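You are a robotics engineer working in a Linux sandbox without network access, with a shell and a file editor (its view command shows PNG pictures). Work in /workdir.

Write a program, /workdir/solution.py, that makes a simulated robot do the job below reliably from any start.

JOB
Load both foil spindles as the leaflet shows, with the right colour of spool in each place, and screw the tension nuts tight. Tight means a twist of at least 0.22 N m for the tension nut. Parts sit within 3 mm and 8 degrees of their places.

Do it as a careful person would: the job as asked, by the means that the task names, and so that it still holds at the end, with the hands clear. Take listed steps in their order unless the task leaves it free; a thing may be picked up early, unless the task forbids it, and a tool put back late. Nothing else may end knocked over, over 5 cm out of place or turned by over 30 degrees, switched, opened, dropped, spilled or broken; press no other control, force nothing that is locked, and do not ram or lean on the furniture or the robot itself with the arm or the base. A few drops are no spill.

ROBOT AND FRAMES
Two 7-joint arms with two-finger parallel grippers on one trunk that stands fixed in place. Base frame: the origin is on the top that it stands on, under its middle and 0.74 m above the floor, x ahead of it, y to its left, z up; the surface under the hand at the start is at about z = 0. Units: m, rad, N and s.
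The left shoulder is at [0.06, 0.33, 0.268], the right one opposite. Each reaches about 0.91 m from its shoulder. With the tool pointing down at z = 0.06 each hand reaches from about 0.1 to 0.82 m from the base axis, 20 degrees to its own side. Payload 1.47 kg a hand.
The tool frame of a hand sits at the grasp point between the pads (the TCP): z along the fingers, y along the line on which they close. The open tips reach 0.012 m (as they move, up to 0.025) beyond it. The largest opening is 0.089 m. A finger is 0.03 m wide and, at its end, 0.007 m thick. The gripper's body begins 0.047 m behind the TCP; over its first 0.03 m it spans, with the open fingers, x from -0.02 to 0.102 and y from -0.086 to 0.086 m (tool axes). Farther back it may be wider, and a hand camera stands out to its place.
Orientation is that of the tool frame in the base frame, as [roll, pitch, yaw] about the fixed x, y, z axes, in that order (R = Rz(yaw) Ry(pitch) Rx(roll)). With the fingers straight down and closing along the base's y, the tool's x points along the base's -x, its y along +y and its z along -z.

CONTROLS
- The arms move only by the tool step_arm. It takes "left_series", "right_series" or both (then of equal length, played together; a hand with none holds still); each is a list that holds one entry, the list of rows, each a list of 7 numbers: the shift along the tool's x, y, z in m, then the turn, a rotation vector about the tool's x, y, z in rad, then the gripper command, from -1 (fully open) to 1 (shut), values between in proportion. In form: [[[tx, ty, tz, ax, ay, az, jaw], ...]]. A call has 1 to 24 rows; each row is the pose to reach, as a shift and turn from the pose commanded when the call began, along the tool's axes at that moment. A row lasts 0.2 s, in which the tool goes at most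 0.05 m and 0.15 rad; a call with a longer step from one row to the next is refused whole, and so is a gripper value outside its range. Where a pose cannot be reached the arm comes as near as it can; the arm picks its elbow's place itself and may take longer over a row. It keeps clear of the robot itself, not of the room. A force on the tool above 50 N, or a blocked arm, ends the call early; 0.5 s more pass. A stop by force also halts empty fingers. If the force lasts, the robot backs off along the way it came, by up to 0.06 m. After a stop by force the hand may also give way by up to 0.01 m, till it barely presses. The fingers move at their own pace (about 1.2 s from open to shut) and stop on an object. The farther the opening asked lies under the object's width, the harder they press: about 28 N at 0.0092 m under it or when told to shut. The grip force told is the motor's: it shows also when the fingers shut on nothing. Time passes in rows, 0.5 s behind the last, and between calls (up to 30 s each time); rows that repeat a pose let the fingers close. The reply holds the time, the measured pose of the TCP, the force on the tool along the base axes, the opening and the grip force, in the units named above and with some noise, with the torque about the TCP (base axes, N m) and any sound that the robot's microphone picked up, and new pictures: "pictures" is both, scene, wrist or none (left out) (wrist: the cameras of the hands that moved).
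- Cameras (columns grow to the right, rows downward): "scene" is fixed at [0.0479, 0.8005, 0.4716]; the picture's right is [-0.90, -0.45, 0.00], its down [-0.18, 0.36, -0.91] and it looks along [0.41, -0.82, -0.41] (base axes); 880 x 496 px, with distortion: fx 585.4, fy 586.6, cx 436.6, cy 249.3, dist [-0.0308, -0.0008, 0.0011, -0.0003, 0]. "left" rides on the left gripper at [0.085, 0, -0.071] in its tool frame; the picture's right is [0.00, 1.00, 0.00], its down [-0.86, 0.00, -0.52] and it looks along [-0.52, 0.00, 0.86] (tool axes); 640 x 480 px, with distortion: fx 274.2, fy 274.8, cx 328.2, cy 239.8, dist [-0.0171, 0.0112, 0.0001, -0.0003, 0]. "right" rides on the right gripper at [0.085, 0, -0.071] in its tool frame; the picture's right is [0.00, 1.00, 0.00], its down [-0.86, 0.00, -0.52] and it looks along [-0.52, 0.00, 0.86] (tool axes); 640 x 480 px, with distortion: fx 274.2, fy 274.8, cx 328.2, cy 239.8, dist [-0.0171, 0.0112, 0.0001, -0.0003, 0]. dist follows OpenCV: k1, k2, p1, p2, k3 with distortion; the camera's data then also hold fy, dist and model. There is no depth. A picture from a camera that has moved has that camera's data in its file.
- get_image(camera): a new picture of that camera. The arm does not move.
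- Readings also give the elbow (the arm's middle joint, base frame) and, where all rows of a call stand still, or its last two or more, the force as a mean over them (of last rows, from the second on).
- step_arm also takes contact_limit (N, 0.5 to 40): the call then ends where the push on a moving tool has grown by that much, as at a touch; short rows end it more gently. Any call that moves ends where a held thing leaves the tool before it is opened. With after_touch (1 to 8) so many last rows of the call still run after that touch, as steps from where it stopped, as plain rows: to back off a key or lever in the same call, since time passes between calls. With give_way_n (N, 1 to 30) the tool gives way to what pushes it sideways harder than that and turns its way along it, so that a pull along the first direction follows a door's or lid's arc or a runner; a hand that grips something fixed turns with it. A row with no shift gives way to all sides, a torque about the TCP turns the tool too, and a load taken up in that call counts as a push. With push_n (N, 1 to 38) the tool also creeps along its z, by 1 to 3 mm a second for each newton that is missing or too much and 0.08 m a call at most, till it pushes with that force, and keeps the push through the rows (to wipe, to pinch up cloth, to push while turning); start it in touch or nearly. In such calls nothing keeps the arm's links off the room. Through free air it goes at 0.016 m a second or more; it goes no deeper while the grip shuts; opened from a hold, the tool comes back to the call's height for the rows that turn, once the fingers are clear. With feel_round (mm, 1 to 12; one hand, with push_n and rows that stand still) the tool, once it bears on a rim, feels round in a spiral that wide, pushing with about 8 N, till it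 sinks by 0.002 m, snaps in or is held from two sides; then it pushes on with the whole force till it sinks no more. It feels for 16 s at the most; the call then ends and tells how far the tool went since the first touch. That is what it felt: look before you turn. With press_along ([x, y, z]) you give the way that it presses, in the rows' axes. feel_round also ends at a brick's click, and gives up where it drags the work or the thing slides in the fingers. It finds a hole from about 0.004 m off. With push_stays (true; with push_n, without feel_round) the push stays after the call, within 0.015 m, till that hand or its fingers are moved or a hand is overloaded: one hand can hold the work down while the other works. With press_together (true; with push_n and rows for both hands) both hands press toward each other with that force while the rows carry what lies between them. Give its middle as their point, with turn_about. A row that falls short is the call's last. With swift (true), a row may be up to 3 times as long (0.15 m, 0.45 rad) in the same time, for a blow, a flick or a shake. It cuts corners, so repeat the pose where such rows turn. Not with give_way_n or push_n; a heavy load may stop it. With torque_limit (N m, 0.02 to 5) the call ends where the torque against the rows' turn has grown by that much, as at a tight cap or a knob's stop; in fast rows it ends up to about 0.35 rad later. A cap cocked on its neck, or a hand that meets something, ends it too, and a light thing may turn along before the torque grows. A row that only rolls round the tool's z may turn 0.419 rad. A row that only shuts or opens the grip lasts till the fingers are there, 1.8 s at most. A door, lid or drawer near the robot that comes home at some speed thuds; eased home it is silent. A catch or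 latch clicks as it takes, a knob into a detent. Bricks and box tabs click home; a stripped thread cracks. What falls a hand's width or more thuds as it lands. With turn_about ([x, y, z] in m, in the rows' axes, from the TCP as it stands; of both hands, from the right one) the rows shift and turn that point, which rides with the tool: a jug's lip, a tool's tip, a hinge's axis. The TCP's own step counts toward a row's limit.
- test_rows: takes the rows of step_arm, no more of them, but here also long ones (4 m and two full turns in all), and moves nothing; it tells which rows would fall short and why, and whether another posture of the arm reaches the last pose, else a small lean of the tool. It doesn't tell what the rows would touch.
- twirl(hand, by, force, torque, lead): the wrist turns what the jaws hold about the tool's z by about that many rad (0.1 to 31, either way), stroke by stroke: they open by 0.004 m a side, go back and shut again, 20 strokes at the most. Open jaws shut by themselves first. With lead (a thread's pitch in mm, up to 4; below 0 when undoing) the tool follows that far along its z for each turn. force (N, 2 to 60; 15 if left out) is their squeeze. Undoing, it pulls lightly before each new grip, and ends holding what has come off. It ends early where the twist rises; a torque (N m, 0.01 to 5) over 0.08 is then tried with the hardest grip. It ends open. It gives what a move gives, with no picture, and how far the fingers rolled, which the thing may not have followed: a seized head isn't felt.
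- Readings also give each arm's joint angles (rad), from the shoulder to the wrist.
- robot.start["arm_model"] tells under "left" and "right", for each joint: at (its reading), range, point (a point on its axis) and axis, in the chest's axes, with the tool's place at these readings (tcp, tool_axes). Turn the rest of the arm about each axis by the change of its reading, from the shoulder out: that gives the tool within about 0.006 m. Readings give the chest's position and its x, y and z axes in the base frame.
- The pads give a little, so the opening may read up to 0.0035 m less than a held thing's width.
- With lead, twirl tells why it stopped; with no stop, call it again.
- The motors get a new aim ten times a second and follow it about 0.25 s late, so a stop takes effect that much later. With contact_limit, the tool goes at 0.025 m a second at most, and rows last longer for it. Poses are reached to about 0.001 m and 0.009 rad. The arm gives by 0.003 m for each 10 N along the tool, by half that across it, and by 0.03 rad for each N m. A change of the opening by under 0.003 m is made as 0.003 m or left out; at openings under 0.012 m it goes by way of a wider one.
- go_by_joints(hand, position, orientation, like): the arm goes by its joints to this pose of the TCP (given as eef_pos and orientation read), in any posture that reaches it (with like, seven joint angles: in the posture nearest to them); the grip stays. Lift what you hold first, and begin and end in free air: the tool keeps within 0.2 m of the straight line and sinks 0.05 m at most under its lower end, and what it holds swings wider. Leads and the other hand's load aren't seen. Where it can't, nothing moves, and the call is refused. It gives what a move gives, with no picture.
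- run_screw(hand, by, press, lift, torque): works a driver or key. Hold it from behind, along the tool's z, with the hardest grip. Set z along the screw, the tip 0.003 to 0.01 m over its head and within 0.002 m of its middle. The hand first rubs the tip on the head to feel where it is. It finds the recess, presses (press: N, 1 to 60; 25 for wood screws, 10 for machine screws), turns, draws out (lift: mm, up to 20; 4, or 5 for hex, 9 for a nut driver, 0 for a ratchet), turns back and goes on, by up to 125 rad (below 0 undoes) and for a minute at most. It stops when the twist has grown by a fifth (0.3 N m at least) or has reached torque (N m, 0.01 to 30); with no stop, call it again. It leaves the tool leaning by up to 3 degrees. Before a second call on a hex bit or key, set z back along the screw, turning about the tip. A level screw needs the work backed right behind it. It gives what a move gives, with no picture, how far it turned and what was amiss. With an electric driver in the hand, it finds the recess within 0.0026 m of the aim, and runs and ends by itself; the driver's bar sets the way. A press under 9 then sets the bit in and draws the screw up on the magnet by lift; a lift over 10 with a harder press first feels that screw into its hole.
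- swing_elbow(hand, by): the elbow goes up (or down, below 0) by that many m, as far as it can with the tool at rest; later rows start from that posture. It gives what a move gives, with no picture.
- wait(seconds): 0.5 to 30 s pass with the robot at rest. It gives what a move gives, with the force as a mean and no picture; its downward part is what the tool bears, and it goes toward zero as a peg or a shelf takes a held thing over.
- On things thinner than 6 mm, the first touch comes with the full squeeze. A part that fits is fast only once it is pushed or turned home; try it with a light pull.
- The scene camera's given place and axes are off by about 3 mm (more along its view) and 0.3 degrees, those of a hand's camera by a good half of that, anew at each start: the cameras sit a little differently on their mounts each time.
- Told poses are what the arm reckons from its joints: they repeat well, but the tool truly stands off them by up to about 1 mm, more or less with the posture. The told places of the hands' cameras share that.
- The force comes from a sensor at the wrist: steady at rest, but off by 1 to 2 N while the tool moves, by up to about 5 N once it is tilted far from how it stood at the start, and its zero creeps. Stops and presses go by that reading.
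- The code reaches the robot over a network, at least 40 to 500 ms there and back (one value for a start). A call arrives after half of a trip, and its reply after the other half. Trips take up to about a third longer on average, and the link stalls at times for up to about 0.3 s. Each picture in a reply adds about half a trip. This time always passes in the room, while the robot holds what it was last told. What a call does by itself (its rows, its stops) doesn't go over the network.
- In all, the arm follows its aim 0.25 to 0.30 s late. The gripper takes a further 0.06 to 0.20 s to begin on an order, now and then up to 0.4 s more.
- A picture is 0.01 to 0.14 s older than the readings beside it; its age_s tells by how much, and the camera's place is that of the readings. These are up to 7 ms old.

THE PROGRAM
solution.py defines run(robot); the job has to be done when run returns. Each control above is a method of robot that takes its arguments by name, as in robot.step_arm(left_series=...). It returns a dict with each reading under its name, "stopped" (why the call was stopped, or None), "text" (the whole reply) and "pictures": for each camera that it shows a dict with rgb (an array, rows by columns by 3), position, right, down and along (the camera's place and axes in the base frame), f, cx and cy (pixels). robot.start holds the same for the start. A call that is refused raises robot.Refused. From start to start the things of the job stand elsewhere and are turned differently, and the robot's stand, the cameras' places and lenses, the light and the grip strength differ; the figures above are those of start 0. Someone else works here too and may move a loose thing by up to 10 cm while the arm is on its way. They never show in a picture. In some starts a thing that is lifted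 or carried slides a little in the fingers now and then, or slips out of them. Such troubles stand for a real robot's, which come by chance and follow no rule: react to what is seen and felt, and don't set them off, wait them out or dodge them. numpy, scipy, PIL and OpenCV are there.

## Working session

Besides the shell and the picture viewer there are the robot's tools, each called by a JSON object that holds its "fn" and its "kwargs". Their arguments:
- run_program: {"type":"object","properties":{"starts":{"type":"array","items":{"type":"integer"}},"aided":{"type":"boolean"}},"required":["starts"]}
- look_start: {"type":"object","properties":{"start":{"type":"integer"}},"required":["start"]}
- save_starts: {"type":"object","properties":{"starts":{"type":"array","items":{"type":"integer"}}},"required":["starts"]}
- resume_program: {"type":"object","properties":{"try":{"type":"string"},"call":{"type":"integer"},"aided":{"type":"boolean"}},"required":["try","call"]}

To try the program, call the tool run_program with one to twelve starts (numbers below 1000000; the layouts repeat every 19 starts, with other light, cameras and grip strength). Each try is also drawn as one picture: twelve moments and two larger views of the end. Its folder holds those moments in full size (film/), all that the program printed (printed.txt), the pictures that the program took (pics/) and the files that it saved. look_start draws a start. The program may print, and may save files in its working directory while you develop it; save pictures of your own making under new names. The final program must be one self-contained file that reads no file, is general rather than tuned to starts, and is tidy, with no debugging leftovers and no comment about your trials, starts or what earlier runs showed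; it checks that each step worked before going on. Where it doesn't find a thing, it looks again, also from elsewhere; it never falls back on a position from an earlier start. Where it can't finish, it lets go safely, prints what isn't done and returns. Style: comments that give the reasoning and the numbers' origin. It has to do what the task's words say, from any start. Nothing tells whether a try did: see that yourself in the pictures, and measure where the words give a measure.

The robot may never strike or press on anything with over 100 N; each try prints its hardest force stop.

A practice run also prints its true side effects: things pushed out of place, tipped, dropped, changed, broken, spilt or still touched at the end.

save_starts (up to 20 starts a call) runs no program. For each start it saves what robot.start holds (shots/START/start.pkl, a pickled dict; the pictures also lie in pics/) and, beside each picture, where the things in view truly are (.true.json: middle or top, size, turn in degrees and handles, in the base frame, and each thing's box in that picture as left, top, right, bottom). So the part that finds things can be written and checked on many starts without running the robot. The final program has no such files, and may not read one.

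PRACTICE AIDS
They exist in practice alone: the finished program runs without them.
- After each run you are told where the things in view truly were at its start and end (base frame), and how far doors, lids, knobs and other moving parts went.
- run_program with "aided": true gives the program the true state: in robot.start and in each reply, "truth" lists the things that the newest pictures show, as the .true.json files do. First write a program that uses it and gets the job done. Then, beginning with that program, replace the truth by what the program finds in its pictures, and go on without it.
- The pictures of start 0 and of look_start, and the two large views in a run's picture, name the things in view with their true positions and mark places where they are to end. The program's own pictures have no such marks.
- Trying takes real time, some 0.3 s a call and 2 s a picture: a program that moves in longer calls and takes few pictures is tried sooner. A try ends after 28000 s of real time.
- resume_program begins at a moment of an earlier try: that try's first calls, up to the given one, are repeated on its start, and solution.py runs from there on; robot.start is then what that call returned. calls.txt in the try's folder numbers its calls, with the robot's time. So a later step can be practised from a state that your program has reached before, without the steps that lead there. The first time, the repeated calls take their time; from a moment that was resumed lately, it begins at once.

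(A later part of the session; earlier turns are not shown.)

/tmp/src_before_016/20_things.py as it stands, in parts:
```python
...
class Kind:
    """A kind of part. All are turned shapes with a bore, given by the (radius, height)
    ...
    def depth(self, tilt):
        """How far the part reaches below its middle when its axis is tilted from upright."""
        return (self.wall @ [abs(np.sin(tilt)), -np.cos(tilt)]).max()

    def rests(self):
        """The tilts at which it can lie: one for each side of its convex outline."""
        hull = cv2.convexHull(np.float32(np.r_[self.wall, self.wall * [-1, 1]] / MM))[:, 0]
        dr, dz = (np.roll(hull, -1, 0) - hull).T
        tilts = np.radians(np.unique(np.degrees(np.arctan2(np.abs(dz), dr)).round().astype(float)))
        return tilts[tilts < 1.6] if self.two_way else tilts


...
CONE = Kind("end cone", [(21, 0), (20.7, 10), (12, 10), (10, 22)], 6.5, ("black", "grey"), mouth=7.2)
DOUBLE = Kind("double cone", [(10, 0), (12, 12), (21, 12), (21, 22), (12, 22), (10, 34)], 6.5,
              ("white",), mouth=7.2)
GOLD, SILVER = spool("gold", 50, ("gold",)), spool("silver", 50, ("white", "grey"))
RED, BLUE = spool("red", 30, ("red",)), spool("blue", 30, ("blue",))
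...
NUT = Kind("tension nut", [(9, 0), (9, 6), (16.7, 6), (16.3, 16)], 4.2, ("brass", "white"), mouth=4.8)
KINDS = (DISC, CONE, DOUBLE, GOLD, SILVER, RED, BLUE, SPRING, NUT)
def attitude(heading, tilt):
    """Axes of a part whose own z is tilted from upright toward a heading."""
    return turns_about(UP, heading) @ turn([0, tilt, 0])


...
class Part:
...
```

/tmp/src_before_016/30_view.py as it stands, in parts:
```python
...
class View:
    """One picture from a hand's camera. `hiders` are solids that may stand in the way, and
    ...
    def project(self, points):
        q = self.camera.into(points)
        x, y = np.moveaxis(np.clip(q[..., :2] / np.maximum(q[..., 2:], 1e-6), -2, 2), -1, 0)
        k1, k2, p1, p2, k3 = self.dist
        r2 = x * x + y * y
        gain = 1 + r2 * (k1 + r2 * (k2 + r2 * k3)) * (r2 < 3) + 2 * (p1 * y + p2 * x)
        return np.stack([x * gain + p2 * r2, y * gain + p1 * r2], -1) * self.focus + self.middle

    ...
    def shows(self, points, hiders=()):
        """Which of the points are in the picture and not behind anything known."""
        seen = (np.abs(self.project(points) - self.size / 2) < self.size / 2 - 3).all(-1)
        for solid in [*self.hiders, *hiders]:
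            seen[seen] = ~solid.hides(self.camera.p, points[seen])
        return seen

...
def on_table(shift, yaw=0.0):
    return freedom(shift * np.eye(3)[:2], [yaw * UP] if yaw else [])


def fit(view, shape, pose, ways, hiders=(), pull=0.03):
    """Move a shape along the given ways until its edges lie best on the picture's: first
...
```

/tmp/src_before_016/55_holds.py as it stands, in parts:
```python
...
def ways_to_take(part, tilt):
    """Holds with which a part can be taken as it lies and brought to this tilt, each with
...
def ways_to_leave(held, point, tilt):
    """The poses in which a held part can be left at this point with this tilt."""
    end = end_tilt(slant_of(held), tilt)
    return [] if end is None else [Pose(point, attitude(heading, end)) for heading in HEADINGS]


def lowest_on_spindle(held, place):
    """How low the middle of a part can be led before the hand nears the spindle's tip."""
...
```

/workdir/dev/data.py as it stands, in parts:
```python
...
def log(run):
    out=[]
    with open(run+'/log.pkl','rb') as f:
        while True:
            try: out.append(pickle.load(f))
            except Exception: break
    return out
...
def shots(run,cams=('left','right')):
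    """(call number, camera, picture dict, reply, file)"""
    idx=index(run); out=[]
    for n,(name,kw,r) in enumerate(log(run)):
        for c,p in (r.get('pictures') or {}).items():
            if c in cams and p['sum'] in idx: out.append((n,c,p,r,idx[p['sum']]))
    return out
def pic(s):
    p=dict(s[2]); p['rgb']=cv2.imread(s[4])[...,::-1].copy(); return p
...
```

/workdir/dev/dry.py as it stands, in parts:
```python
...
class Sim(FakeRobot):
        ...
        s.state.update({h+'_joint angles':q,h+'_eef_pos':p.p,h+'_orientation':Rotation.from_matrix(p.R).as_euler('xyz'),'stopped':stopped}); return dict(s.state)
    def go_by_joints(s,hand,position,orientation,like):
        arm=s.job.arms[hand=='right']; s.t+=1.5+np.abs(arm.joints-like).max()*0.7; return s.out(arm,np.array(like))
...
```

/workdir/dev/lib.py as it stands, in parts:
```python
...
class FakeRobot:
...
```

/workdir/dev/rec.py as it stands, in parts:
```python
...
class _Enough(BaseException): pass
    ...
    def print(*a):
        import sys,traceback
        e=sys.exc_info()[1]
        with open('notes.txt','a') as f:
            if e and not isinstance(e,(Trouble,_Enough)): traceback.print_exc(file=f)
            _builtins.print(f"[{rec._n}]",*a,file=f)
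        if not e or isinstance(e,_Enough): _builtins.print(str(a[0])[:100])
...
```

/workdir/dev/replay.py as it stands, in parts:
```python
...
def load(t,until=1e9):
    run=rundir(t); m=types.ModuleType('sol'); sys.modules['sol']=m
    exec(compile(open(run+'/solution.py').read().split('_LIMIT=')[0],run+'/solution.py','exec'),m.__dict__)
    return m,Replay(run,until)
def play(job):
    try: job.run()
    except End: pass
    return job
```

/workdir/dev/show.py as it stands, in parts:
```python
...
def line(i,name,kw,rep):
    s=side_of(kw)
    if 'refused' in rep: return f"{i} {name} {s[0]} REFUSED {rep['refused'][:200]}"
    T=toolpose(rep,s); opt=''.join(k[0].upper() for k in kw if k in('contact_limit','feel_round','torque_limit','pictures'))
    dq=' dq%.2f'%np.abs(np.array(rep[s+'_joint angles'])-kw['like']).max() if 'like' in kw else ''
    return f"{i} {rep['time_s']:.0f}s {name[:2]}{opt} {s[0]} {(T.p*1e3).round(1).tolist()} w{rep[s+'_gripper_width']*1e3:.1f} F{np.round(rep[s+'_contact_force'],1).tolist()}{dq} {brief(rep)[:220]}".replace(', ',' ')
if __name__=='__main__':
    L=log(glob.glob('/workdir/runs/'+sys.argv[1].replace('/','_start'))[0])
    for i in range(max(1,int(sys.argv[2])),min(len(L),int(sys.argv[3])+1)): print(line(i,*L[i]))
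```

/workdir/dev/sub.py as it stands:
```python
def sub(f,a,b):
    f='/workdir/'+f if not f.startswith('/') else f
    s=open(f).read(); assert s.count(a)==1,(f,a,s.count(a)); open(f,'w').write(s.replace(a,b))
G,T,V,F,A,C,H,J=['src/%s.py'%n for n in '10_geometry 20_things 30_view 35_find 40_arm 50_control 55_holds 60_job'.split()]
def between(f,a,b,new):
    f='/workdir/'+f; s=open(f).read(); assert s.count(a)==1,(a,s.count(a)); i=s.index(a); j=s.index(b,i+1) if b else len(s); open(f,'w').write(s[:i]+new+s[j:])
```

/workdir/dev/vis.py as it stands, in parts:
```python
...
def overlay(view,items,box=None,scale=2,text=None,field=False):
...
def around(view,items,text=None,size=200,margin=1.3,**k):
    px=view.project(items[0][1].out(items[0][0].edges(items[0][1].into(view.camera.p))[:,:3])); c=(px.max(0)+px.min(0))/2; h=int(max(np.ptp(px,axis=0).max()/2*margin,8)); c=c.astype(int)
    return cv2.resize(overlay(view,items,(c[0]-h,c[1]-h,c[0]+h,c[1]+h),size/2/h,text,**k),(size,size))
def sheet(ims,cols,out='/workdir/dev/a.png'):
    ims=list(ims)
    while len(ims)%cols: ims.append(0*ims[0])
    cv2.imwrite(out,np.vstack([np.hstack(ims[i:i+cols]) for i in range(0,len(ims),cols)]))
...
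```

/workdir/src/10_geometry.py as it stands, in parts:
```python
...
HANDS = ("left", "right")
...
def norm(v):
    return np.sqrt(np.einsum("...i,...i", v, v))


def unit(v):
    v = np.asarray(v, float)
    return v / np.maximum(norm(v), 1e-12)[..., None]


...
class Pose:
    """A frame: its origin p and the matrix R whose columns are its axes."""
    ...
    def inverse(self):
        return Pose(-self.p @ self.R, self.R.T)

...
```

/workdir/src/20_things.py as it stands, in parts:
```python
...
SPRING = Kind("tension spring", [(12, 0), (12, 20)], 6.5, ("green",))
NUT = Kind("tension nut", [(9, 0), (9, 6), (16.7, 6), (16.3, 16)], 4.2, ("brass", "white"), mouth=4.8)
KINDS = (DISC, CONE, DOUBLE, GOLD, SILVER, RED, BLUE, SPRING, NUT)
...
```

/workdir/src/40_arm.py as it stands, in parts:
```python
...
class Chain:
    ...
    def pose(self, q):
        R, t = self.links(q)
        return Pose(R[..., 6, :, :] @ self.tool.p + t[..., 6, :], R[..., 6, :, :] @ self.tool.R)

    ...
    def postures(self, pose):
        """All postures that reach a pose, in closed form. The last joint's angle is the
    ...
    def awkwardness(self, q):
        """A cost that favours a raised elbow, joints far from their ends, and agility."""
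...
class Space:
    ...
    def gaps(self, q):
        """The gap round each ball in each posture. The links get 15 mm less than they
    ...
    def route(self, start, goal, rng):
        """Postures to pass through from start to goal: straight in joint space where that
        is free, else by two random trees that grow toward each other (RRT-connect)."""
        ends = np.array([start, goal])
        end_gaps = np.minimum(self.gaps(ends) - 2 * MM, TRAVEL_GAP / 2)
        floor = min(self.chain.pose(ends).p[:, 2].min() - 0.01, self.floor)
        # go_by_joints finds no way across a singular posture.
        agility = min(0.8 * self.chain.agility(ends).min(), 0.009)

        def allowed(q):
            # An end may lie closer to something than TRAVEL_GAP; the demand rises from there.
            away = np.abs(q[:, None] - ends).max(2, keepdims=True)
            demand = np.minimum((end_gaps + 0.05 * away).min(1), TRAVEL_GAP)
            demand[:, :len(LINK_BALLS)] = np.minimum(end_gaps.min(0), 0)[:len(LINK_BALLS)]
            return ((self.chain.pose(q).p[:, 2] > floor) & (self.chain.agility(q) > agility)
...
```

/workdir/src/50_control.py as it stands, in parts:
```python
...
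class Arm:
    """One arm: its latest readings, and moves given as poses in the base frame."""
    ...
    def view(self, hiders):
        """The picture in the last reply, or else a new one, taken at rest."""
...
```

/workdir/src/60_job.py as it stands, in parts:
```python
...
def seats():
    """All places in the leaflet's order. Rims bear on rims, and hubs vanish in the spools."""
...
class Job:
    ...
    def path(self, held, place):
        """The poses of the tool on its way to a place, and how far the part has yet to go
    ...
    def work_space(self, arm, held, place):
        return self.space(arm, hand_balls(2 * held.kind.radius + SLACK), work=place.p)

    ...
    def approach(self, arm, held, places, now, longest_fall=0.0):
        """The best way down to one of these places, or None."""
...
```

```bash
cd /workdir/dev && python3 - <<'EOF'
from sub import *
sub('dev/replay.py',".split('_LIMIT=')[0]",".split('import pickle as _pickle')[0]")
EOF
cat lib.py; cat > t51.py <<'EOF'
from lib import *
for kind in KINDS:
    if kind in (SILVER,BLUE): continue
    for tilt in kind.rests():
      for seat in [s for s in seats() if s.kind is kind and s.spindle==(kind is DOUBLE)]:
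        part=Part(kind,Pose(np.array([.4,0,kind.depth(tilt)]),attitude(0.3,tilt)))
        o=[]
        for held,places in ways_to_take(part,seat.tilt):
            pl=ways_to_leave(held,np.array([.5,0,seat.height]),seat.tilt)
            lean=np.degrees(np.arcsin((places[0]@held.pose.inverse()).R[2,0])); l2=np.degrees(np.arcsin((pl[0]@held.pose.inverse()).R[2,0]))
            o.append('%d>%d(%.0f,%.0f)f%.0f'%(round(lean),round(l2),*held.pose.p[[0,2]]*1e3,1e3*max(0,lowest_on_spindle(held,pl[0])-seat.height)))
        print(kind.name,round(np.degrees(tilt)),'->',round(np.degrees(seat.tilt)),' '.join(o))
EOF
python3 t51.py
```

```text
"""Loads the src pieces into one namespace."""
import glob,sys
for _f in sorted(glob.glob('/workdir/src/*.py')): exec(compile(open(_f).read(),_f,'exec'))
np.set_printoptions(precision=4,suppress=True,linewidth=170)
class FakeRobot:
    class Refused(Exception): pass
    def __init__(s,start): s.start=start
brake disc 0 -> 0 40>40(-12,22)f24 0>0(0,21)f92 58>58(-12,22)f0 20>20(-10,22)f93 49>49(-12,22)f25 -30>-30(12,22)f97 -43>-43(12,22)f0
brake disc 90 -> 0 58>-32(6,26)f42 58>-32(6,26)f42 49>-41(8,26)f0 49>-41(8,26)f0 -30>60(-12,22)f0 -30>60(-12,22)f0 -43>47(-10,24)f24 -43>47(-10,24)f24
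end cone 0 -> 0 40>40(-8,18)f14 0>0(0,14)f82 58>58(-8,18)f0 20>20(-8,16)f83 49>49(-8,18)f15 -30>-30(8,16)f87 -43>-43(8,18)f0
end cone 0 -> 180 
end cone 92 -> 0 58>-34(4,20)f33 49>-43(6,20)f0 -43>49(-7,18)f15
end cone 92 -> 180 58>-30(10,30)f0 49>-39(14,28)f0 -30>58(-18,24)f0 -43>45(-16,26)f0
end cone 132 -> 0 
end cone 132 -> 180 40>-8(10,27)f0 0>48(-16,26)f0 58>10(-11,27)f0 20>-28(14,27)f0 49>1(0,26)f0 -30>18(-13,27)f0 -43>5(-6,27)f0
end cone 180 -> 0 
end cone 180 -> 180 40>40(-16,26)f0 0>0(0,26)f0 58>58(-18,24)f0 20>20(-14,27)f0 49>49(-16,26)f0 -30>-30(14,27)f0 -43>-43(16,26)f0
double cone 0 -> 0 40>40(-12,22)f0 0>0(0,20)f42 58>58(-12,22)f0 20>20(-11,22)f43 49>49(-12,22)f0 -30>-30(12,22)f47 -43>-43(12,22)f0
double cone 47 -> 0 40>-7(8,21)f42 0>47(-12,22)f0 58>11(-10,21)f42 20>-27(11,22)f46 49>2(-6,20)f42 -30>17(-10,22)f42 -43>4(-4,21)f42
double cone 90 -> 0 58>-32(8,24)f33 58>-32(8,24)f33 49>-41(10,24)f0 49>-41(10,24)f0 -30>60(-12,22)f0 -30>60(-12,22)f0 -43>47(-12,22)f0 -43>47(-12,22)f0
gold spool 0 -> 0 40>40(-6,26)f0 0>0(0,28)f45 58>58(-12,24)f0 20>20(0,28)f51 49>49(-8,25)f0 -30>-30(3,27)f2 -43>-43(8,26)f0
gold spool 90 -> 0 58>-32(3,26)f4 58>-32(3,26)f4 49>-41(6,26)f0 49>-41(6,26)f0 -30>60(-11,24)f0 -30>60(-11,24)f0 -43>47(-8,26)f0 -43>47(-8,26)f0
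red spool 0 -> 0 40>40(0,18)f0 0>0(0,17)f6 58>58(-2,18)f0 20>20(0,18)f11 49>49(-2,18)f0 -30>-30(0,18)f0 -43>-43(1,18)f0
red spool 90 -> 0 58>-32(0,18)f0 58>-32(0,18)f0 49>-41(0,18)f0 49>-41(0,18)f0 -30>60(-3,19)f0 -30>60(-3,19)f0 -43>47(-1,18)f0 -43>47(-1,18)f0
tension spring 0 -> 0 40>40(-9,19)f0 0>0(0,16)f0 58>58(-8,20)f0 20>20(-10,18)f0 49>49(-8,20)f0 -30>-30(10,18)f0 -43>-43(8,20)f0
tension spring 90 -> 0 58>-32(-2,26)f0 58>-32(-2,26)f0 49>-41(0,27)f0 49>-41(0,27)f0 -30>60(-5,25)f0 -30>60(-5,25)f0 -43>47(-2,26)f0 -43>47(-2,26)f0
tension nut 0 -> 0 40>40(-14,25)f0 0>0(0,24)f0 58>58(-15,24)f0 20>20(-12,25)f0 49>49(-14,24)f0 -30>-30(13,25)f0 -43>-43(14,25)f0
tension nut 38 -> 0 40>2(0,24)f0 0>38(-14,25)f0 0>-38(13,25)f0 58>20(-12,25)f0 20>58(-15,24)f0 20>-18(12,25)f0 49>11(-10,25)f0 -30>8(-4,26)f0 -43>-5(9,24)f0
tension nut 92 -> 0 58>-34(0,50)f0 49>-43(0,50)f0 -43>49(0,50)f0
tension nut 180 -> 0 
```

```bash
cd /workdir/dev && cat > t52.py <<'EOF'
"""t52.py RUN/START until: replay and pickle the job's state"""
from replay import *
m,r=load(sys.argv[1],int(sys.argv[2])); m.print=lambda *a:None
job=play(m.Job(r))
for p in job.room.loose: print(p.kind.name,(p.pose.p*1e3).round(),round(np.degrees(p.tilt)),round(np.degrees(np.arctan2(p.pose.R[1,2],p.pose.R[0,2]))),round(p.evidence))
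seat=[s for s in m.seats() if s.kind is m.DOUBLE][1]
for part in [p for p in job.room.loose if p.kind is m.DOUBLE]:
    for held,places in m.ways_to_take(part,0):
        for arm in job.arms:
            paths,falls=zip(*(job.path(held,pl) for pl in places))
            sp=job.work_space(arm,held,places[0]); q=arm.chain.postures(paths[0][1])
            if len(q):
                g=sp.gaps(q); k=g.min(1).argmax(); print(arm.side,round(np.degrees(np.arcsin(paths[0][0].R[2,0]))),len(q),g[k].min().round(3),g[k].argmin()-len(m.LINK_BALLS),arm.chain.awkwardness(q).min().round(1),job.approach(arm,held,places,arm.joints) is not None)
EOF
(python3 t52.py 021/145 183 > /tmp/a.txt &  python3 t52.py 021/135 425 > /tmp/b.txt; wait); cat /tmp/a.txt /tmp/b.txt
```

```text
tension nut [294. 215.   8.] 0 0 96
silver spool [414. 206.  25.] 0 0 153
end cone [268. -74.  21.] 92 0 107
tension spring [206. 110.  10.] 0 0 117
tension spring [ 431. -142.   10.] 0 0 95
tension nut [ 407. -328.    8.] 0 0 109
double cone [394. 255.  19.] 47 41 60
red spool [463. 317.  15.] 0 0 133
end cone [198. 379.  11.] 180 0 105
left 40 64 -0.006 4 0.1 False
left 0 115 -0.01 26 1.0 False
right 0 22 -0.01 26 0.9 False
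left 58 44 -0.01 4 0.3 False
left 20 93 -0.005 4 0.0 False
left 49 58 -0.011 4 0.1 False
left -30 80 -0.005 20 0.0 False
left -43 68 -0.008 20 0.0 False
tension nut [257. 369.   8.] 0 0 123
red spool [311. 212.  15.] 0 0 381
tension spring [416. 173.  10.] 0 0 136
end cone [217. 180.  11.] 180 0 139
tension nut [ 363. -398.    8.] 0 0 68
end cone [ 241. -262.   11.] 180 0 92
double cone [ 59. 262.  19.] 47 94 23
tension spring [ 204. -338.   10.] 0 0 45
silver spool [577.  52.  25.] 0 0 115
left 40 72 -0.086 44 3.0 False
right 0 38 -0.042 -2 0.3 False
left 58 81 -0.087 41 1.6 False
right 20 16 -0.063 -1 2.0 False
left 49 80 -0.085 41 2.4 False
left -43 77 -0.085 44 2.7 False
```

```bash
cd /workdir/dev && cat > t53.py <<'EOF'
"""t53.py RUN/START first last x y z [step]: crops round a point in the pictures of these calls"""
from show import *
run=glob.glob('/workdir/runs/'+sys.argv[1].replace('/','_start'))[0]; P=np.array(list(map(float,sys.argv[4:7])))*1e-3; ims=[]
for s in shots(run):
    if int(sys.argv[2])<=s[0]<=int(sys.argv[3]):
        v=View(pic(s))
        if v.shows(P[None])[0]:
            c=v.project(P).astype(int); d=norm(P-v.camera.p); h=int(274*0.07/d)
            ims.append(cv2.resize(overlay(v,[],(c[0]-h,c[1]-h,c[0]+h,c[1]+h),100/h,'%d %s %.2f'%(s[0],s[1],d)),(200,200)))
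print(len(ims)); sheet(ims[::max(1,len(ims)//18)][:18],6)
EOF
python3 t53.py 021/135 168 420 519 -434 19
```

```text
64
```

View /workdir/dev/a.png

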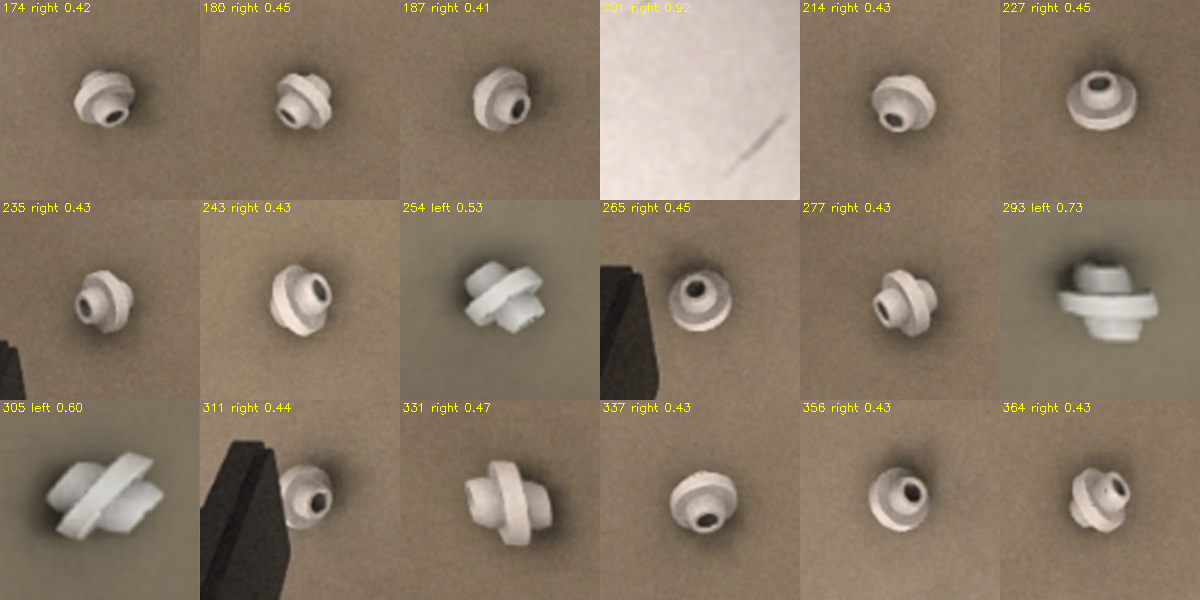

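```bash
cd /workdir/dev && cat > t54.py <<'EOF'
"""t54.py RUN/START first last name: calls other than go, with the truth of a thing"""
from show import *
L=log(glob.glob('/workdir/runs/'+sys.argv[1].replace('/','_start'))[0]); last=None
for i in range(int(sys.argv[2]),min(len(L),int(sys.argv[3])+1)):
    n,kw,r=L[i]
    if n=='go_by_joints' and not r.get('stopped'): continue
    t=[(np.round(np.array(t['centre'])*1e3).astype(int).tolist(),round(t['tilt'])) for t in r.get('truth') or [] if t['name']==sys.argv[4]]
    print(line(i,n,kw,r)[:150].replace('the left tool went since the first touch','').replace('the right tool went since the first touch',''), t if t and t!=last else ''); last=t or last
EOF
python3 t54.py 021/139 359 443 "tension nut"
```

```text
359 785s stP r [207.6 -104.9 339.9] w51.5 F[-0.5 -0.4 0.2]  [([354, 144, 17], 90)]
361 791s stP r [379.6 118.3 110.0] w51.5 F[-0.8 -1.0 0.1]  
365 802s stP r [340.6 158.9 90.0] w51.5 F[0.3 -0.4 -0.4]  
366 805s st r [342.7 159.0 90.1] w51.5 F[0.2 -0.2 -0.2]  
367 809s stCP r [342.8 159.3 30.4] w51.5 F[0.3 0.0 -0.2]  
368 811s st r [342.8 159.2 30.6] w33.1 F[0.1 -0.2 -0.3]  
369 812s st r [342.2 158.7 90.3] w33.1 F[0.3 0.0 -1.3]  [([354, 144, 76], 90)]
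373 819s stP r [516.2 -136.0 220.5] w33.1 F[0.3 -0.9 -0.4]  [([516, -123, 201], 177)]
374 820s st r [515.5 -98.1 213.9] w33.1 F[0.5 -1.2 -0.8]  [([515, -85, 194], 177)]
375 821s st r [515.6 -98.4 211.4] w33.1 F[0.5 -1.2 -0.7]  [([515, -85, 192], 177)]
376 824s stC r [515.9 -98.0 194.6] w33.1 F[0.5 -1.1 -0.6]  [([516, -84, 175], 177)]
377 825s stP r [515.9 -98.1 194.8] w51.1 F[0.4 -1.0 0.4]  [([516, -85, 164], 180)]
378 826s st r [516.8 -98.1 221.2] w51.1 F[0.6 -1.2 0.4]  
384 839s stP l [515.7 -85.2 215.2] w50.7 F[0.8 -1.5 -0.9]  
386 842s stP l [525.9 -66.7 215.9] w50.7 F[0.6 -1.8 -0.6]  
387 845s st l [515.7 -84.7 216.1] w50.7 F[0.2 -1.4 -0.7]  
388 847s stCP l [514.8 -84.9 183.0] w50.7 F[0.5 -1.5 -1.0]  
389 849s st l [514.9 -85.0 183.4] w32.8 F[0.4 -1.6 -0.4]  [([515, -85, 164], 180)]
390 850s st l [514.8 -85.0 215.7] w32.8 F[0.9 -1.1 -1.5]  [([515, -85, 196], 180)]
393 854s stP l [534.1 -73.9 219.6] w32.8 F[0.5 -1.6 -1.5]  [([535, -74, 200], 180)]
394 856s st l [516.2 -84.3 213.8] w32.8 F[0.5 -1.1 -1.6]  [([517, -84, 194], 180)]
395 857s st l [516.2 -84.4 210.7] w32.8 F[0.8 -1.4 -1.7]  [([517, -84, 191], 180)]
396 859s stC l [515.4 -84.4 193.7] w32.8 F[0.0 -2.3 -1.7]  [([516, -84, 174], 180)]
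397 861s stP l [515.8 -84.2 193.6] w51.5 F[0.6 -1.9 -0.6]  [([515, -84, 164], 180)]
398 862s st l [515.5 -84.1 218.9] w51.5 F[0.6 -1.3 -1.0]  
400 866s stP l [515.8 -84.2 215.1] w51.5 F[0.3 -1.5 -0.6]  
402 869s stP l [293.9 43.2 340.0] w51.5 F[0.5 -1.4 -0.6]  
404 875s stP r [449.0 -343.7 340.6] w51.1 F[0.1 -0.3 0.4]  
406 882s stP r [380.7 -176.5 340.0] w51.1 F[-0.2 -0.6 0.4]  
408 888s stP r [479.6 -397.6 340.6] w51.1 F[0.2 -0.1 0.2]  
411 899s stP r [516.1 -83.5 215.6] w51.1 F[-0.6 -0.3 0.4]  
413 904s stP r [338.3 -177.2 340.2] w51.1 F[-0.2 -0.6 0.5]  
415 909s stP r [411.3 -433.7 340.0] w51.1 F[0.4 -0.4 0.4]  
417 914s stP r [514.0 -84.8 215.6] w51.1 F[-0.3 -0.2 0.2]  
419 920s stP r [436.1 -247.6 339.5] w51.1 F[-0.2 -0.7 0.4]  
421 926s stP r [314.7 -29.6 339.5] w51.1 F[0.5 -0.4 0.4]  
423 933s stP r [517.0 -85.3 215.1] w51.1 F[-0.3 0.0 0.1]  
426 940s stP r [476.5 -84.9 220.3] w51.1 F[0.9 -0.2 0.1]  
427 945s st r [509.9 -84.4 220.2] w51.1 F[1.0 -0.5 0.0]  
428 947s stCP r [509.4 -84.2 188.1] w51.1 F[0.8 -0.1 0.0]  
429 949s st r [509.4 -84.1 188.3] w32.8 F[0.9 0.0 0.5]  
430 950s st r [509.1 -84.7 219.4] w32.8 F[0.8 -0.4 -0.7]  [([515, -85, 195], 180)]
433 955s stP r [490.3 -56.5 224.1] w32.8 F[0.8 -0.3 -1.0]  [([495, -61, 200], 180)]
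434 956s st r [510.1 -79.6 218.4] w32.8 F[0.4 0.1 -0.9]  [([514, -84, 194], 180)]
435 957s st r [510.1 -79.7 214.8] w32.8 F[0.3 -0.1 -1.2]  [([514, -84, 190], 180)]
436 960s stC r [510.5 -80.1 198.2] w32.8 F[2.8 -0.8 -0.3]  [([515, -84, 174], 180)]
437 961s stP r [509.5 -79.4 198.2] w51.1 F[0.5 -0.2 -0.3]  [([516, -85, 164], 180)]
438 962s st r [509.9 -79.3 223.8] w51.1 F[0.4 0.1 -0.4]  
441 967s stP r [515.7 -84.6 215.7] w51.1 F[-0.2 -0.2 0.2]  
443 971s stP r [437.2 -107.5 340.1] w51.1 F[0.2 -0.5 0.3]  
```

```bash
cd /workdir/dev && cat > t53.py <<'EOF'
"""t53.py RUN/START first last name [half]: crops round a thing in the pictures of these calls"""
from show import *
def crops(tag,a,b,name,half=0.04,which=-1):
  run=glob.glob('/workdir/runs/'+tag.replace('/','_start'))[0]; ims=[]
  for s in shots(run):
    if a<=s[0]<=b:
        T=[t for t in s[3].get('truth') or [] if t['name']==name]
        if not T: continue
        v=View(pic(s)); t=min(T,key=lambda t:norm(t['centre']-v.camera.p)); P=np.array(t['centre'])
        if v.shows(P[None])[0]:
            c=v.project(P).astype(int); d=norm(P-v.camera.p); h=int(274*half/d)
            ims.append(cv2.resize(overlay(v,[],(c[0]-h,c[1]-h,c[0]+h,c[1]+h),100/h,'%d %s %.2f t%d'%(s[0],s[1],d,t['tilt'])),(200,200)))
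  return ims
if __name__=='__main__':
  ims=crops(sys.argv[1],int(sys.argv[2]),int(sys.argv[3]),sys.argv[4]); print(len(ims)); sheet(ims[:18],6)
EOF
python3 t53.py 021/139 355 427 "tension nut"; python3 t54.py 021/146 380 440 "tension nut"
```

```text
24
384 802s stP l [310.3 350.9 96.3] w51.2 F[0.2 0.5 -0.4]  [([309, 359, 8], 180)]
385 803s st l [310.6 353.2 96.2] w51.2 F[0.4 0.5 -0.5]  
386 806s stCP l [310.8 353.2 36.3] w51.2 F[0.1 0.4 -0.1]  
387 808s st l [312.8 351.0 40.3] w22.5 F[0.6 -1.4 11.3]  [([310, 360, 8], 180)]
388 811s st l [313.8 349.9 41.7] w50.8 F[0.3 0.5 -0.3]  
389 813s st l [310.1 353.2 96.5] w50.8 F[0.2 0.6 -0.3]  
391 816s stP l [262.9 335.8 339.9] w50.8 F[0.6 0.5 -0.1]  
394 823s stP l [312.7 373.1 95.6] w50.8 F[0.3 0.7 -0.4]  
395 824s st l [314.2 372.4 95.7] w50.8 F[0.5 0.8 -0.3]  
396 828s stCP l [313.7 372.3 36.1] w50.8 F[0.1 0.7 -0.2]  
397 829s st l [313.5 372.3 36.2] w33.3 F[0.5 1.1 0.5]  [([311, 378, 8], 180)]
398 830s st l [313.6 372.0 77.5] w0.0 F[-0.2 0.6 -0.5] stopped in row 3 (left hand): the held thing left the tool [([302, 382, 8], 180)]
399 832s st l [313.9 372.1 77.5] w51.2 F[0.1 0.6 -0.3]  
401 836s stP l [459.5 155.7 340.0] w51.2 F[0.0 0.2 -0.4]  
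403 841s stP l [311.1 374.7 87.2] w51.2 F[0.6 0.4 -0.5]  
405 845s stP l [305.1 369.4 93.2] w51.2 F[0.1 0.7 -0.6]  
406 847s st l [305.1 369.5 93.2] w51.2 F[0.1 0.7 -0.5]  
407 850s stCP l [304.7 370.0 33.1] w51.2 F[0.0 0.7 -0.4]  
408 852s st l [304.7 370.0 33.3] w33.3 F[0.5 1.0 -0.1]  [([301, 382, 8], 180)]
409 853s st l [305.3 369.4 93.5] w33.3 F[0.4 0.6 -1.5]  [([302, 382, 68], 180)]
411 858s stP l [553.4 -131.6 221.0] w33.3 F[0.1 -0.2 -1.2]  [([566, -131, 196], 180)]
412 859s st l [592.3 -128.5 215.1] w33.3 F[-0.1 0.1 -1.2]  [([605, -128, 190], 180)]
413 860s st l [592.7 -129.3 212.0] w33.3 F[-0.4 -0.1 -1.0]  [([605, -129, 187], 180)]
414 863s stC l [592.6 -129.3 200.1] w33.3 F[-0.5 -0.1 -1.5] stopped in row 7 (left hand): contact [([605, -129, 175], 175)]
415 881s stF l [592.2 -129.2 188.6] w32.8 F[-6.1 4.5 8.4] : [0.0008 0.0002 -0.0012] [([605, -129, 164], 180)]
416 882s stP l [592.0 -129.1 188.6] w51.2 F[-0.4 0.0 -0.5]  [([605, -128, 164], 180)]
417 884s st l [593.1 -129.9 215.3] w51.2 F[0.0 -0.3 -0.4]  
423 896s stP r [605.4 -131.3 215.4] w51.2 F[-0.1 0.3 -0.2]  
425 899s stP r [495.8 -362.9 340.1] w51.2 F[-0.3 0.0 0.0]  
427 906s stP r [459.0 -52.2 339.7] w51.2 F[-0.3 -0.2 0.0]  
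429 911s stP r [444.2 -267.7 339.8] w51.2 F[0.0 0.3 0.1]  
431 917s stP r [562.5 -197.9 108.9] w51.2 F[0.0 0.3 -0.2]  
433 921s stP r [573.7 -240.3 119.0] w51.2 F[-0.1 0.3 0.1]  
436 931s stP r [566.3 -196.1 112.4] w51.2 F[0.0 0.3 0.2]  
439 938s stP r [590.4 -167.2 339.9] w51.2 F[-0.1 0.2 0.0]  
```

View /workdir/dev/a.png

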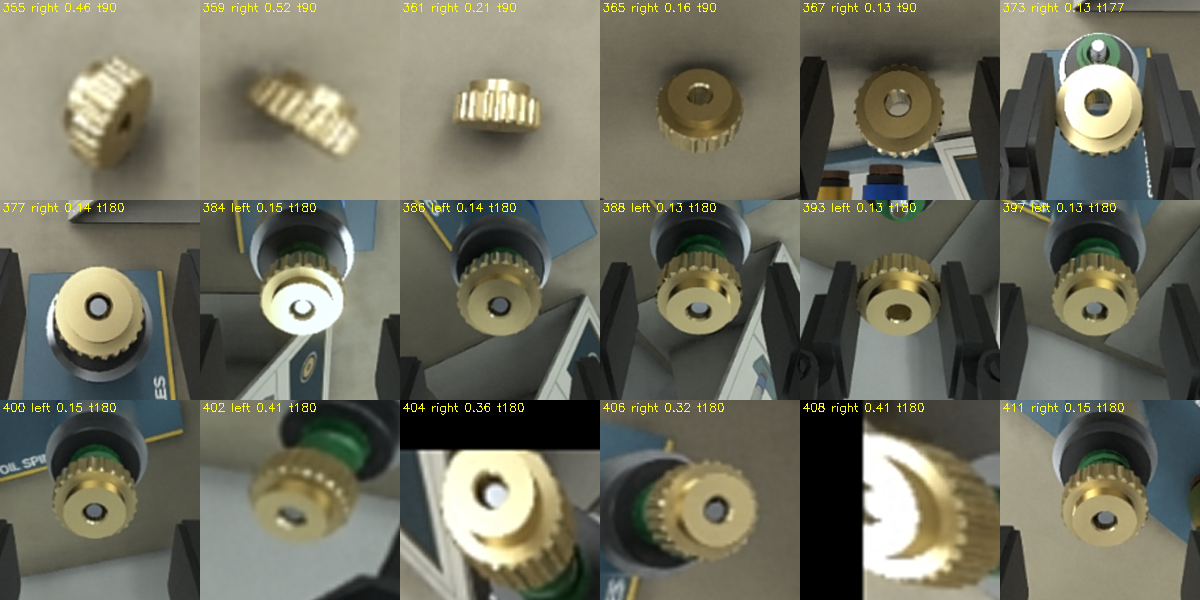

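```bash
cd /workdir/dev && cat > t55.py <<'EOF'
from show import *
import data
def close_views(tag,name,a=0,b=9999,dmax=0.25):
    run=glob.glob('/workdir/runs/'+tag.replace('/','_start'))[0]; S=shots(run)
    st=dict(log(run)[0][2]); st['pictures']={s[1]:pic(s) for s in S if s[0]==0}
    arms={h:Arm(FakeRobot(st),h) for h in HANDS}
    for h in HANDS: arms[h].view([])
    for s in S:
        if a<=s[0]<=b:
            for t in [t for t in s[3].get('truth') or [] if t['name']==name and norm(np.subtract(t['centre'],s[2]['position']))<dmax]:
                arm=arms[s[1]]; arm.reply={**s[3],'pictures':{s[1]:pic(s)}}; v=arm.view([]); v.n=s[0]; v.tool=arm.pose; v.width=arm.width
                if v.shows(np.array([t['centre']]))[0]: yield v,t
if __name__=='__main__':
    V=[x for x in [*close_views('021/139','tension nut',376,427),*close_views('021/146','tension nut',380,425)] if x[1]['tilt']>178]
    print(V[0][1])
    for r in (12,12.5,13,13.5):
      for h in (5,6,7):
        k=Kind('n',[(r,0),(r,h),(16.7,h),(16.3,16)],4.2,("brass","white"),mouth=4.8)
        M=[fit(v,k,Pose(np.array(t['centre']),attitude(0,np.pi)),on_table(0.004)) for v,t in V]
        print(r,h,np.mean([m.score for m in M]).round(3))
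    k=Kind('n',[(13,0),(13,6),(16.7,6),(16.3,16)],4.2,("brass","white"),mouth=4.8)
    sheet([around(v,[(k,fit(v,k,Pose(np.array(t['centre']),attitude(0,np.pi)),on_table(0.004)).pose)],size=300) for v,t in V[::3][:8]],4)
EOF
python3 t55.py
```

```text
{'name': 'tension nut', 'centre': [0.516, -0.085, 0.164], 'size': [0.034, 0.034, 0.016], 'yaw': 106.0, 'tilt': 180, 'foot_top_z': [0.156, 0.172]}
12 5 0.448
12 6 0.452
12 7 0.435
12.5 5 0.384
12.5 6 0.387
12.5 7 0.385
13 5 0.33
13 6 0.329
13 7 0.321
13.5 5 0.321
13.5 6 0.313
13.5 7 0.306
```

View /workdir/dev/a.png

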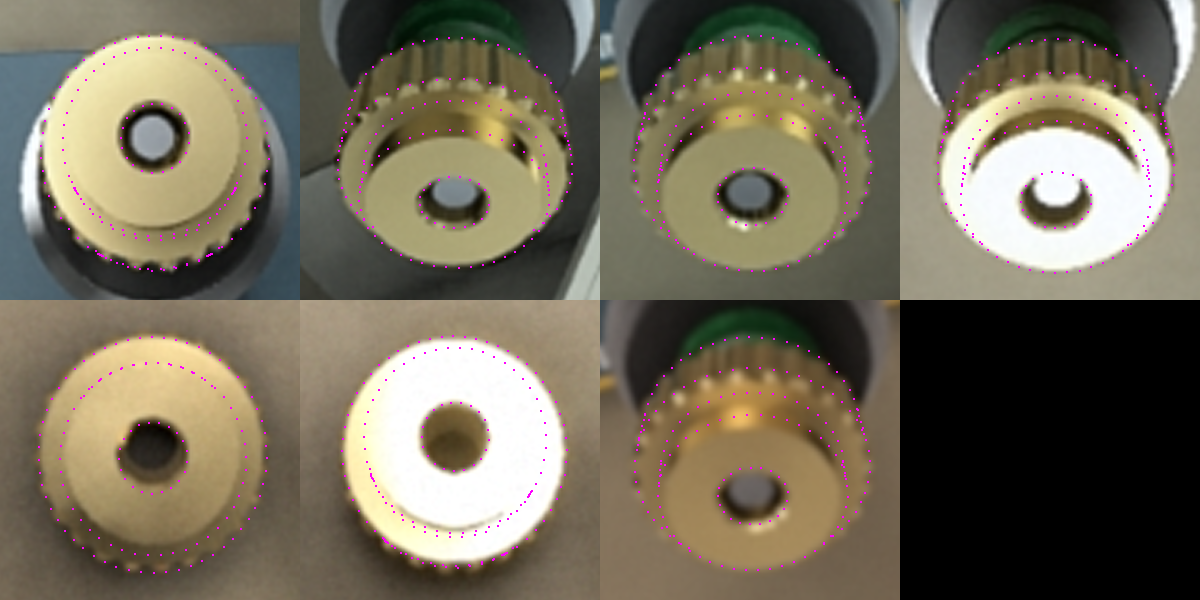

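```bash
cd /workdir/dev && python3 - <<'EOF'
from sub import *
sub(T,"[(9, 0), (9, 6), (16.7, 6)","[(12, 0), (12, 6), (16.7, 6)")
EOF
cat > t56.py <<'EOF'
from t55 import *
name,k={'n':('tension nut',NUT),'c':('end cone',CONE)}[sys.argv[1]]
rows=[]
for tag in ('021/139','021/146','021/138','021/148','019/122','019/125','018/109','018/96'):
    for v,t in close_views(tag,name,dmax=0.5):
        if 4<t['tilt']<176: continue
        P=np.array(t['centre']); tl=np.pi*(t['tilt']>90)
        if k is CONE and P[2]>0.012: continue
        a,b=[fit(v,k,Pose(P,attitude(0,x)),on_table(0.008)) for x in (tl,np.pi-tl)]
        if a.seen<0.6: continue
        rows.append((t['tilt']>90,norm(v.camera.p-P),np.degrees(np.arccos(unit(v.camera.p-P)[2])),a.score,b.score,a.evidence,b.evidence))
R=np.array(rows)
for up in (0,1):
  for d0,d1 in ((0,.25),(.25,.5)):
    for a0,a1 in ((0,10),(10,22),(22,35),(35,90)):
        S=R[(R[:,0]==up)&(R[:,1]>d0)&(R[:,1]<=d1)&(R[:,2]>=a0)&(R[:,2]<a1)]
        if len(S): print('flipped' if up else 'upright',d1,a0,a1,len(S),'score',np.percentile(S[:,3],[0,50]).round(2),'margin',np.percentile(S[:,3]-S[:,4],[0,10,50]).round(2),'ev',np.percentile(S[:,5]-S[:,6],[0,10,50]).round())
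EOF
(python3 t56.py n >/tmp/a.txt & python3 t56.py c > /tmp/b.txt; wait); cat /tmp/a.txt; echo; cat /tmp/b.txt
```

```text
upright 0.25 0 10 40 score [0.43 0.6 ] margin [0.17 0.23 0.3 ] ev [48. 57. 80.]
upright 0.25 10 22 7 score [0.6  0.65] margin [0.24 0.25 0.27] ev [26. 34. 41.]
upright 0.25 22 35 7 score [0.54 0.58] margin [0.27 0.27 0.31] ev [53. 54. 79.]
upright 0.25 35 90 35 score [0.37 0.54] margin [0.15 0.2  0.3 ] ev [ 31.  55. 103.]
upright 0.5 0 10 4 score [0.65 0.71] margin [0.24 0.25 0.27] ev [17. 18. 20.]
upright 0.5 10 22 14 score [0.58 0.64] margin [0.21 0.22 0.24] ev [10. 13. 17.]
upright 0.5 22 35 28 score [0.57 0.61] margin [0.19 0.22 0.24] ev [11. 18. 25.]
upright 0.5 35 90 58 score [0.35 0.6 ] margin [0.1  0.19 0.24] ev [12. 20. 36.]
flipped 0.25 0 10 8 score [0.44 0.5 ] margin [-0.14 -0.09  0.02] ev [-14.   4.  48.]
flipped 0.25 10 22 5 score [0.42 0.52] margin [0.05 0.05 0.12] ev [58. 69. 88.]
flipped 0.25 22 35 9 score [0.36 0.41] margin [0.07 0.08 0.11] ev [59. 63. 81.]
flipped 0.25 35 90 14 score [0.37 0.42] margin [0.09 0.09 0.13] ev [65. 73. 89.]
flipped 0.5 0 10 3 score [0.5  0.56] margin [-0.22 -0.17  0.  ] ev [-25. -13.  34.]
flipped 0.5 10 22 4 score [0.5  0.56] margin [-0.11 -0.08  0.01] ev [12. 17. 43.]
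flipped 0.5 22 35 9 score [0.42 0.47] margin [-0.12 -0.02  0.07] ev [ 4. 26. 47.]
flipped 0.5 35 90 9 score [0.35 0.45] margin [-0.02 -0.02  0.02] ev [ 8. 14. 23.]

upright 0.25 0 10 16 score [0.54 0.62] margin [0.12 0.14 0.19] ev [131. 146. 169.]
upright 0.25 10 22 5 score [0.48 0.52] margin [0.13 0.14 0.16] ev [112. 131. 160.]
upright 0.25 22 35 2 score [0.51 0.53] margin [0.15 0.15 0.15] ev [109. 113. 126.]
upright 0.25 35 90 4 score [0.54 0.58] margin [0.32 0.33 0.35] ev [154. 163. 197.]
upright 0.5 0 10 1 score [0.67 0.67] margin [-0.01 -0.01 -0.01] ev [47. 47. 47.]
upright 0.5 10 22 11 score [0.53 0.58] margin [-0.09 -0.04  0.02] ev [12. 20. 34.]
upright 0.5 22 35 5 score [0.46 0.55] margin [-0.04  0.    0.1 ] ev [11. 25. 54.]
upright 0.5 35 90 20 score [0.   0.52] margin [0.   0.01 0.16] ev [-10.  -7.  66.]
flipped 0.25 0 10 16 score [0.67 0.72] margin [0.46 0.49 0.51] ev [130. 132. 147.]
flipped 0.25 10 22 3 score [0.63 0.67] margin [0.36 0.37 0.43] ev [ 77.  84. 111.]
flipped 0.25 22 35 5 score [0.47 0.59] margin [0.26 0.26 0.3 ] ev [ 81.  97. 129.]
flipped 0.25 35 90 9 score [0.44 0.51] margin [0.18 0.21 0.26] ev [ 75.  79. 103.]
flipped 0.5 0 10 3 score [0.69 0.72] margin [0.33 0.33 0.34] ev [21. 23. 30.]
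flipped 0.5 10 22 7 score [0.6  0.69] margin [0.28 0.28 0.32] ev [28. 30. 37.]
flipped 0.5 22 35 11 score [0.55 0.64] margin [0.25 0.26 0.32] ev [25. 35. 52.]
flipped 0.5 35 90 40 score [0.17 0.57] margin [0.04 0.2  0.28] ev [ 5. 34. 66.]
```

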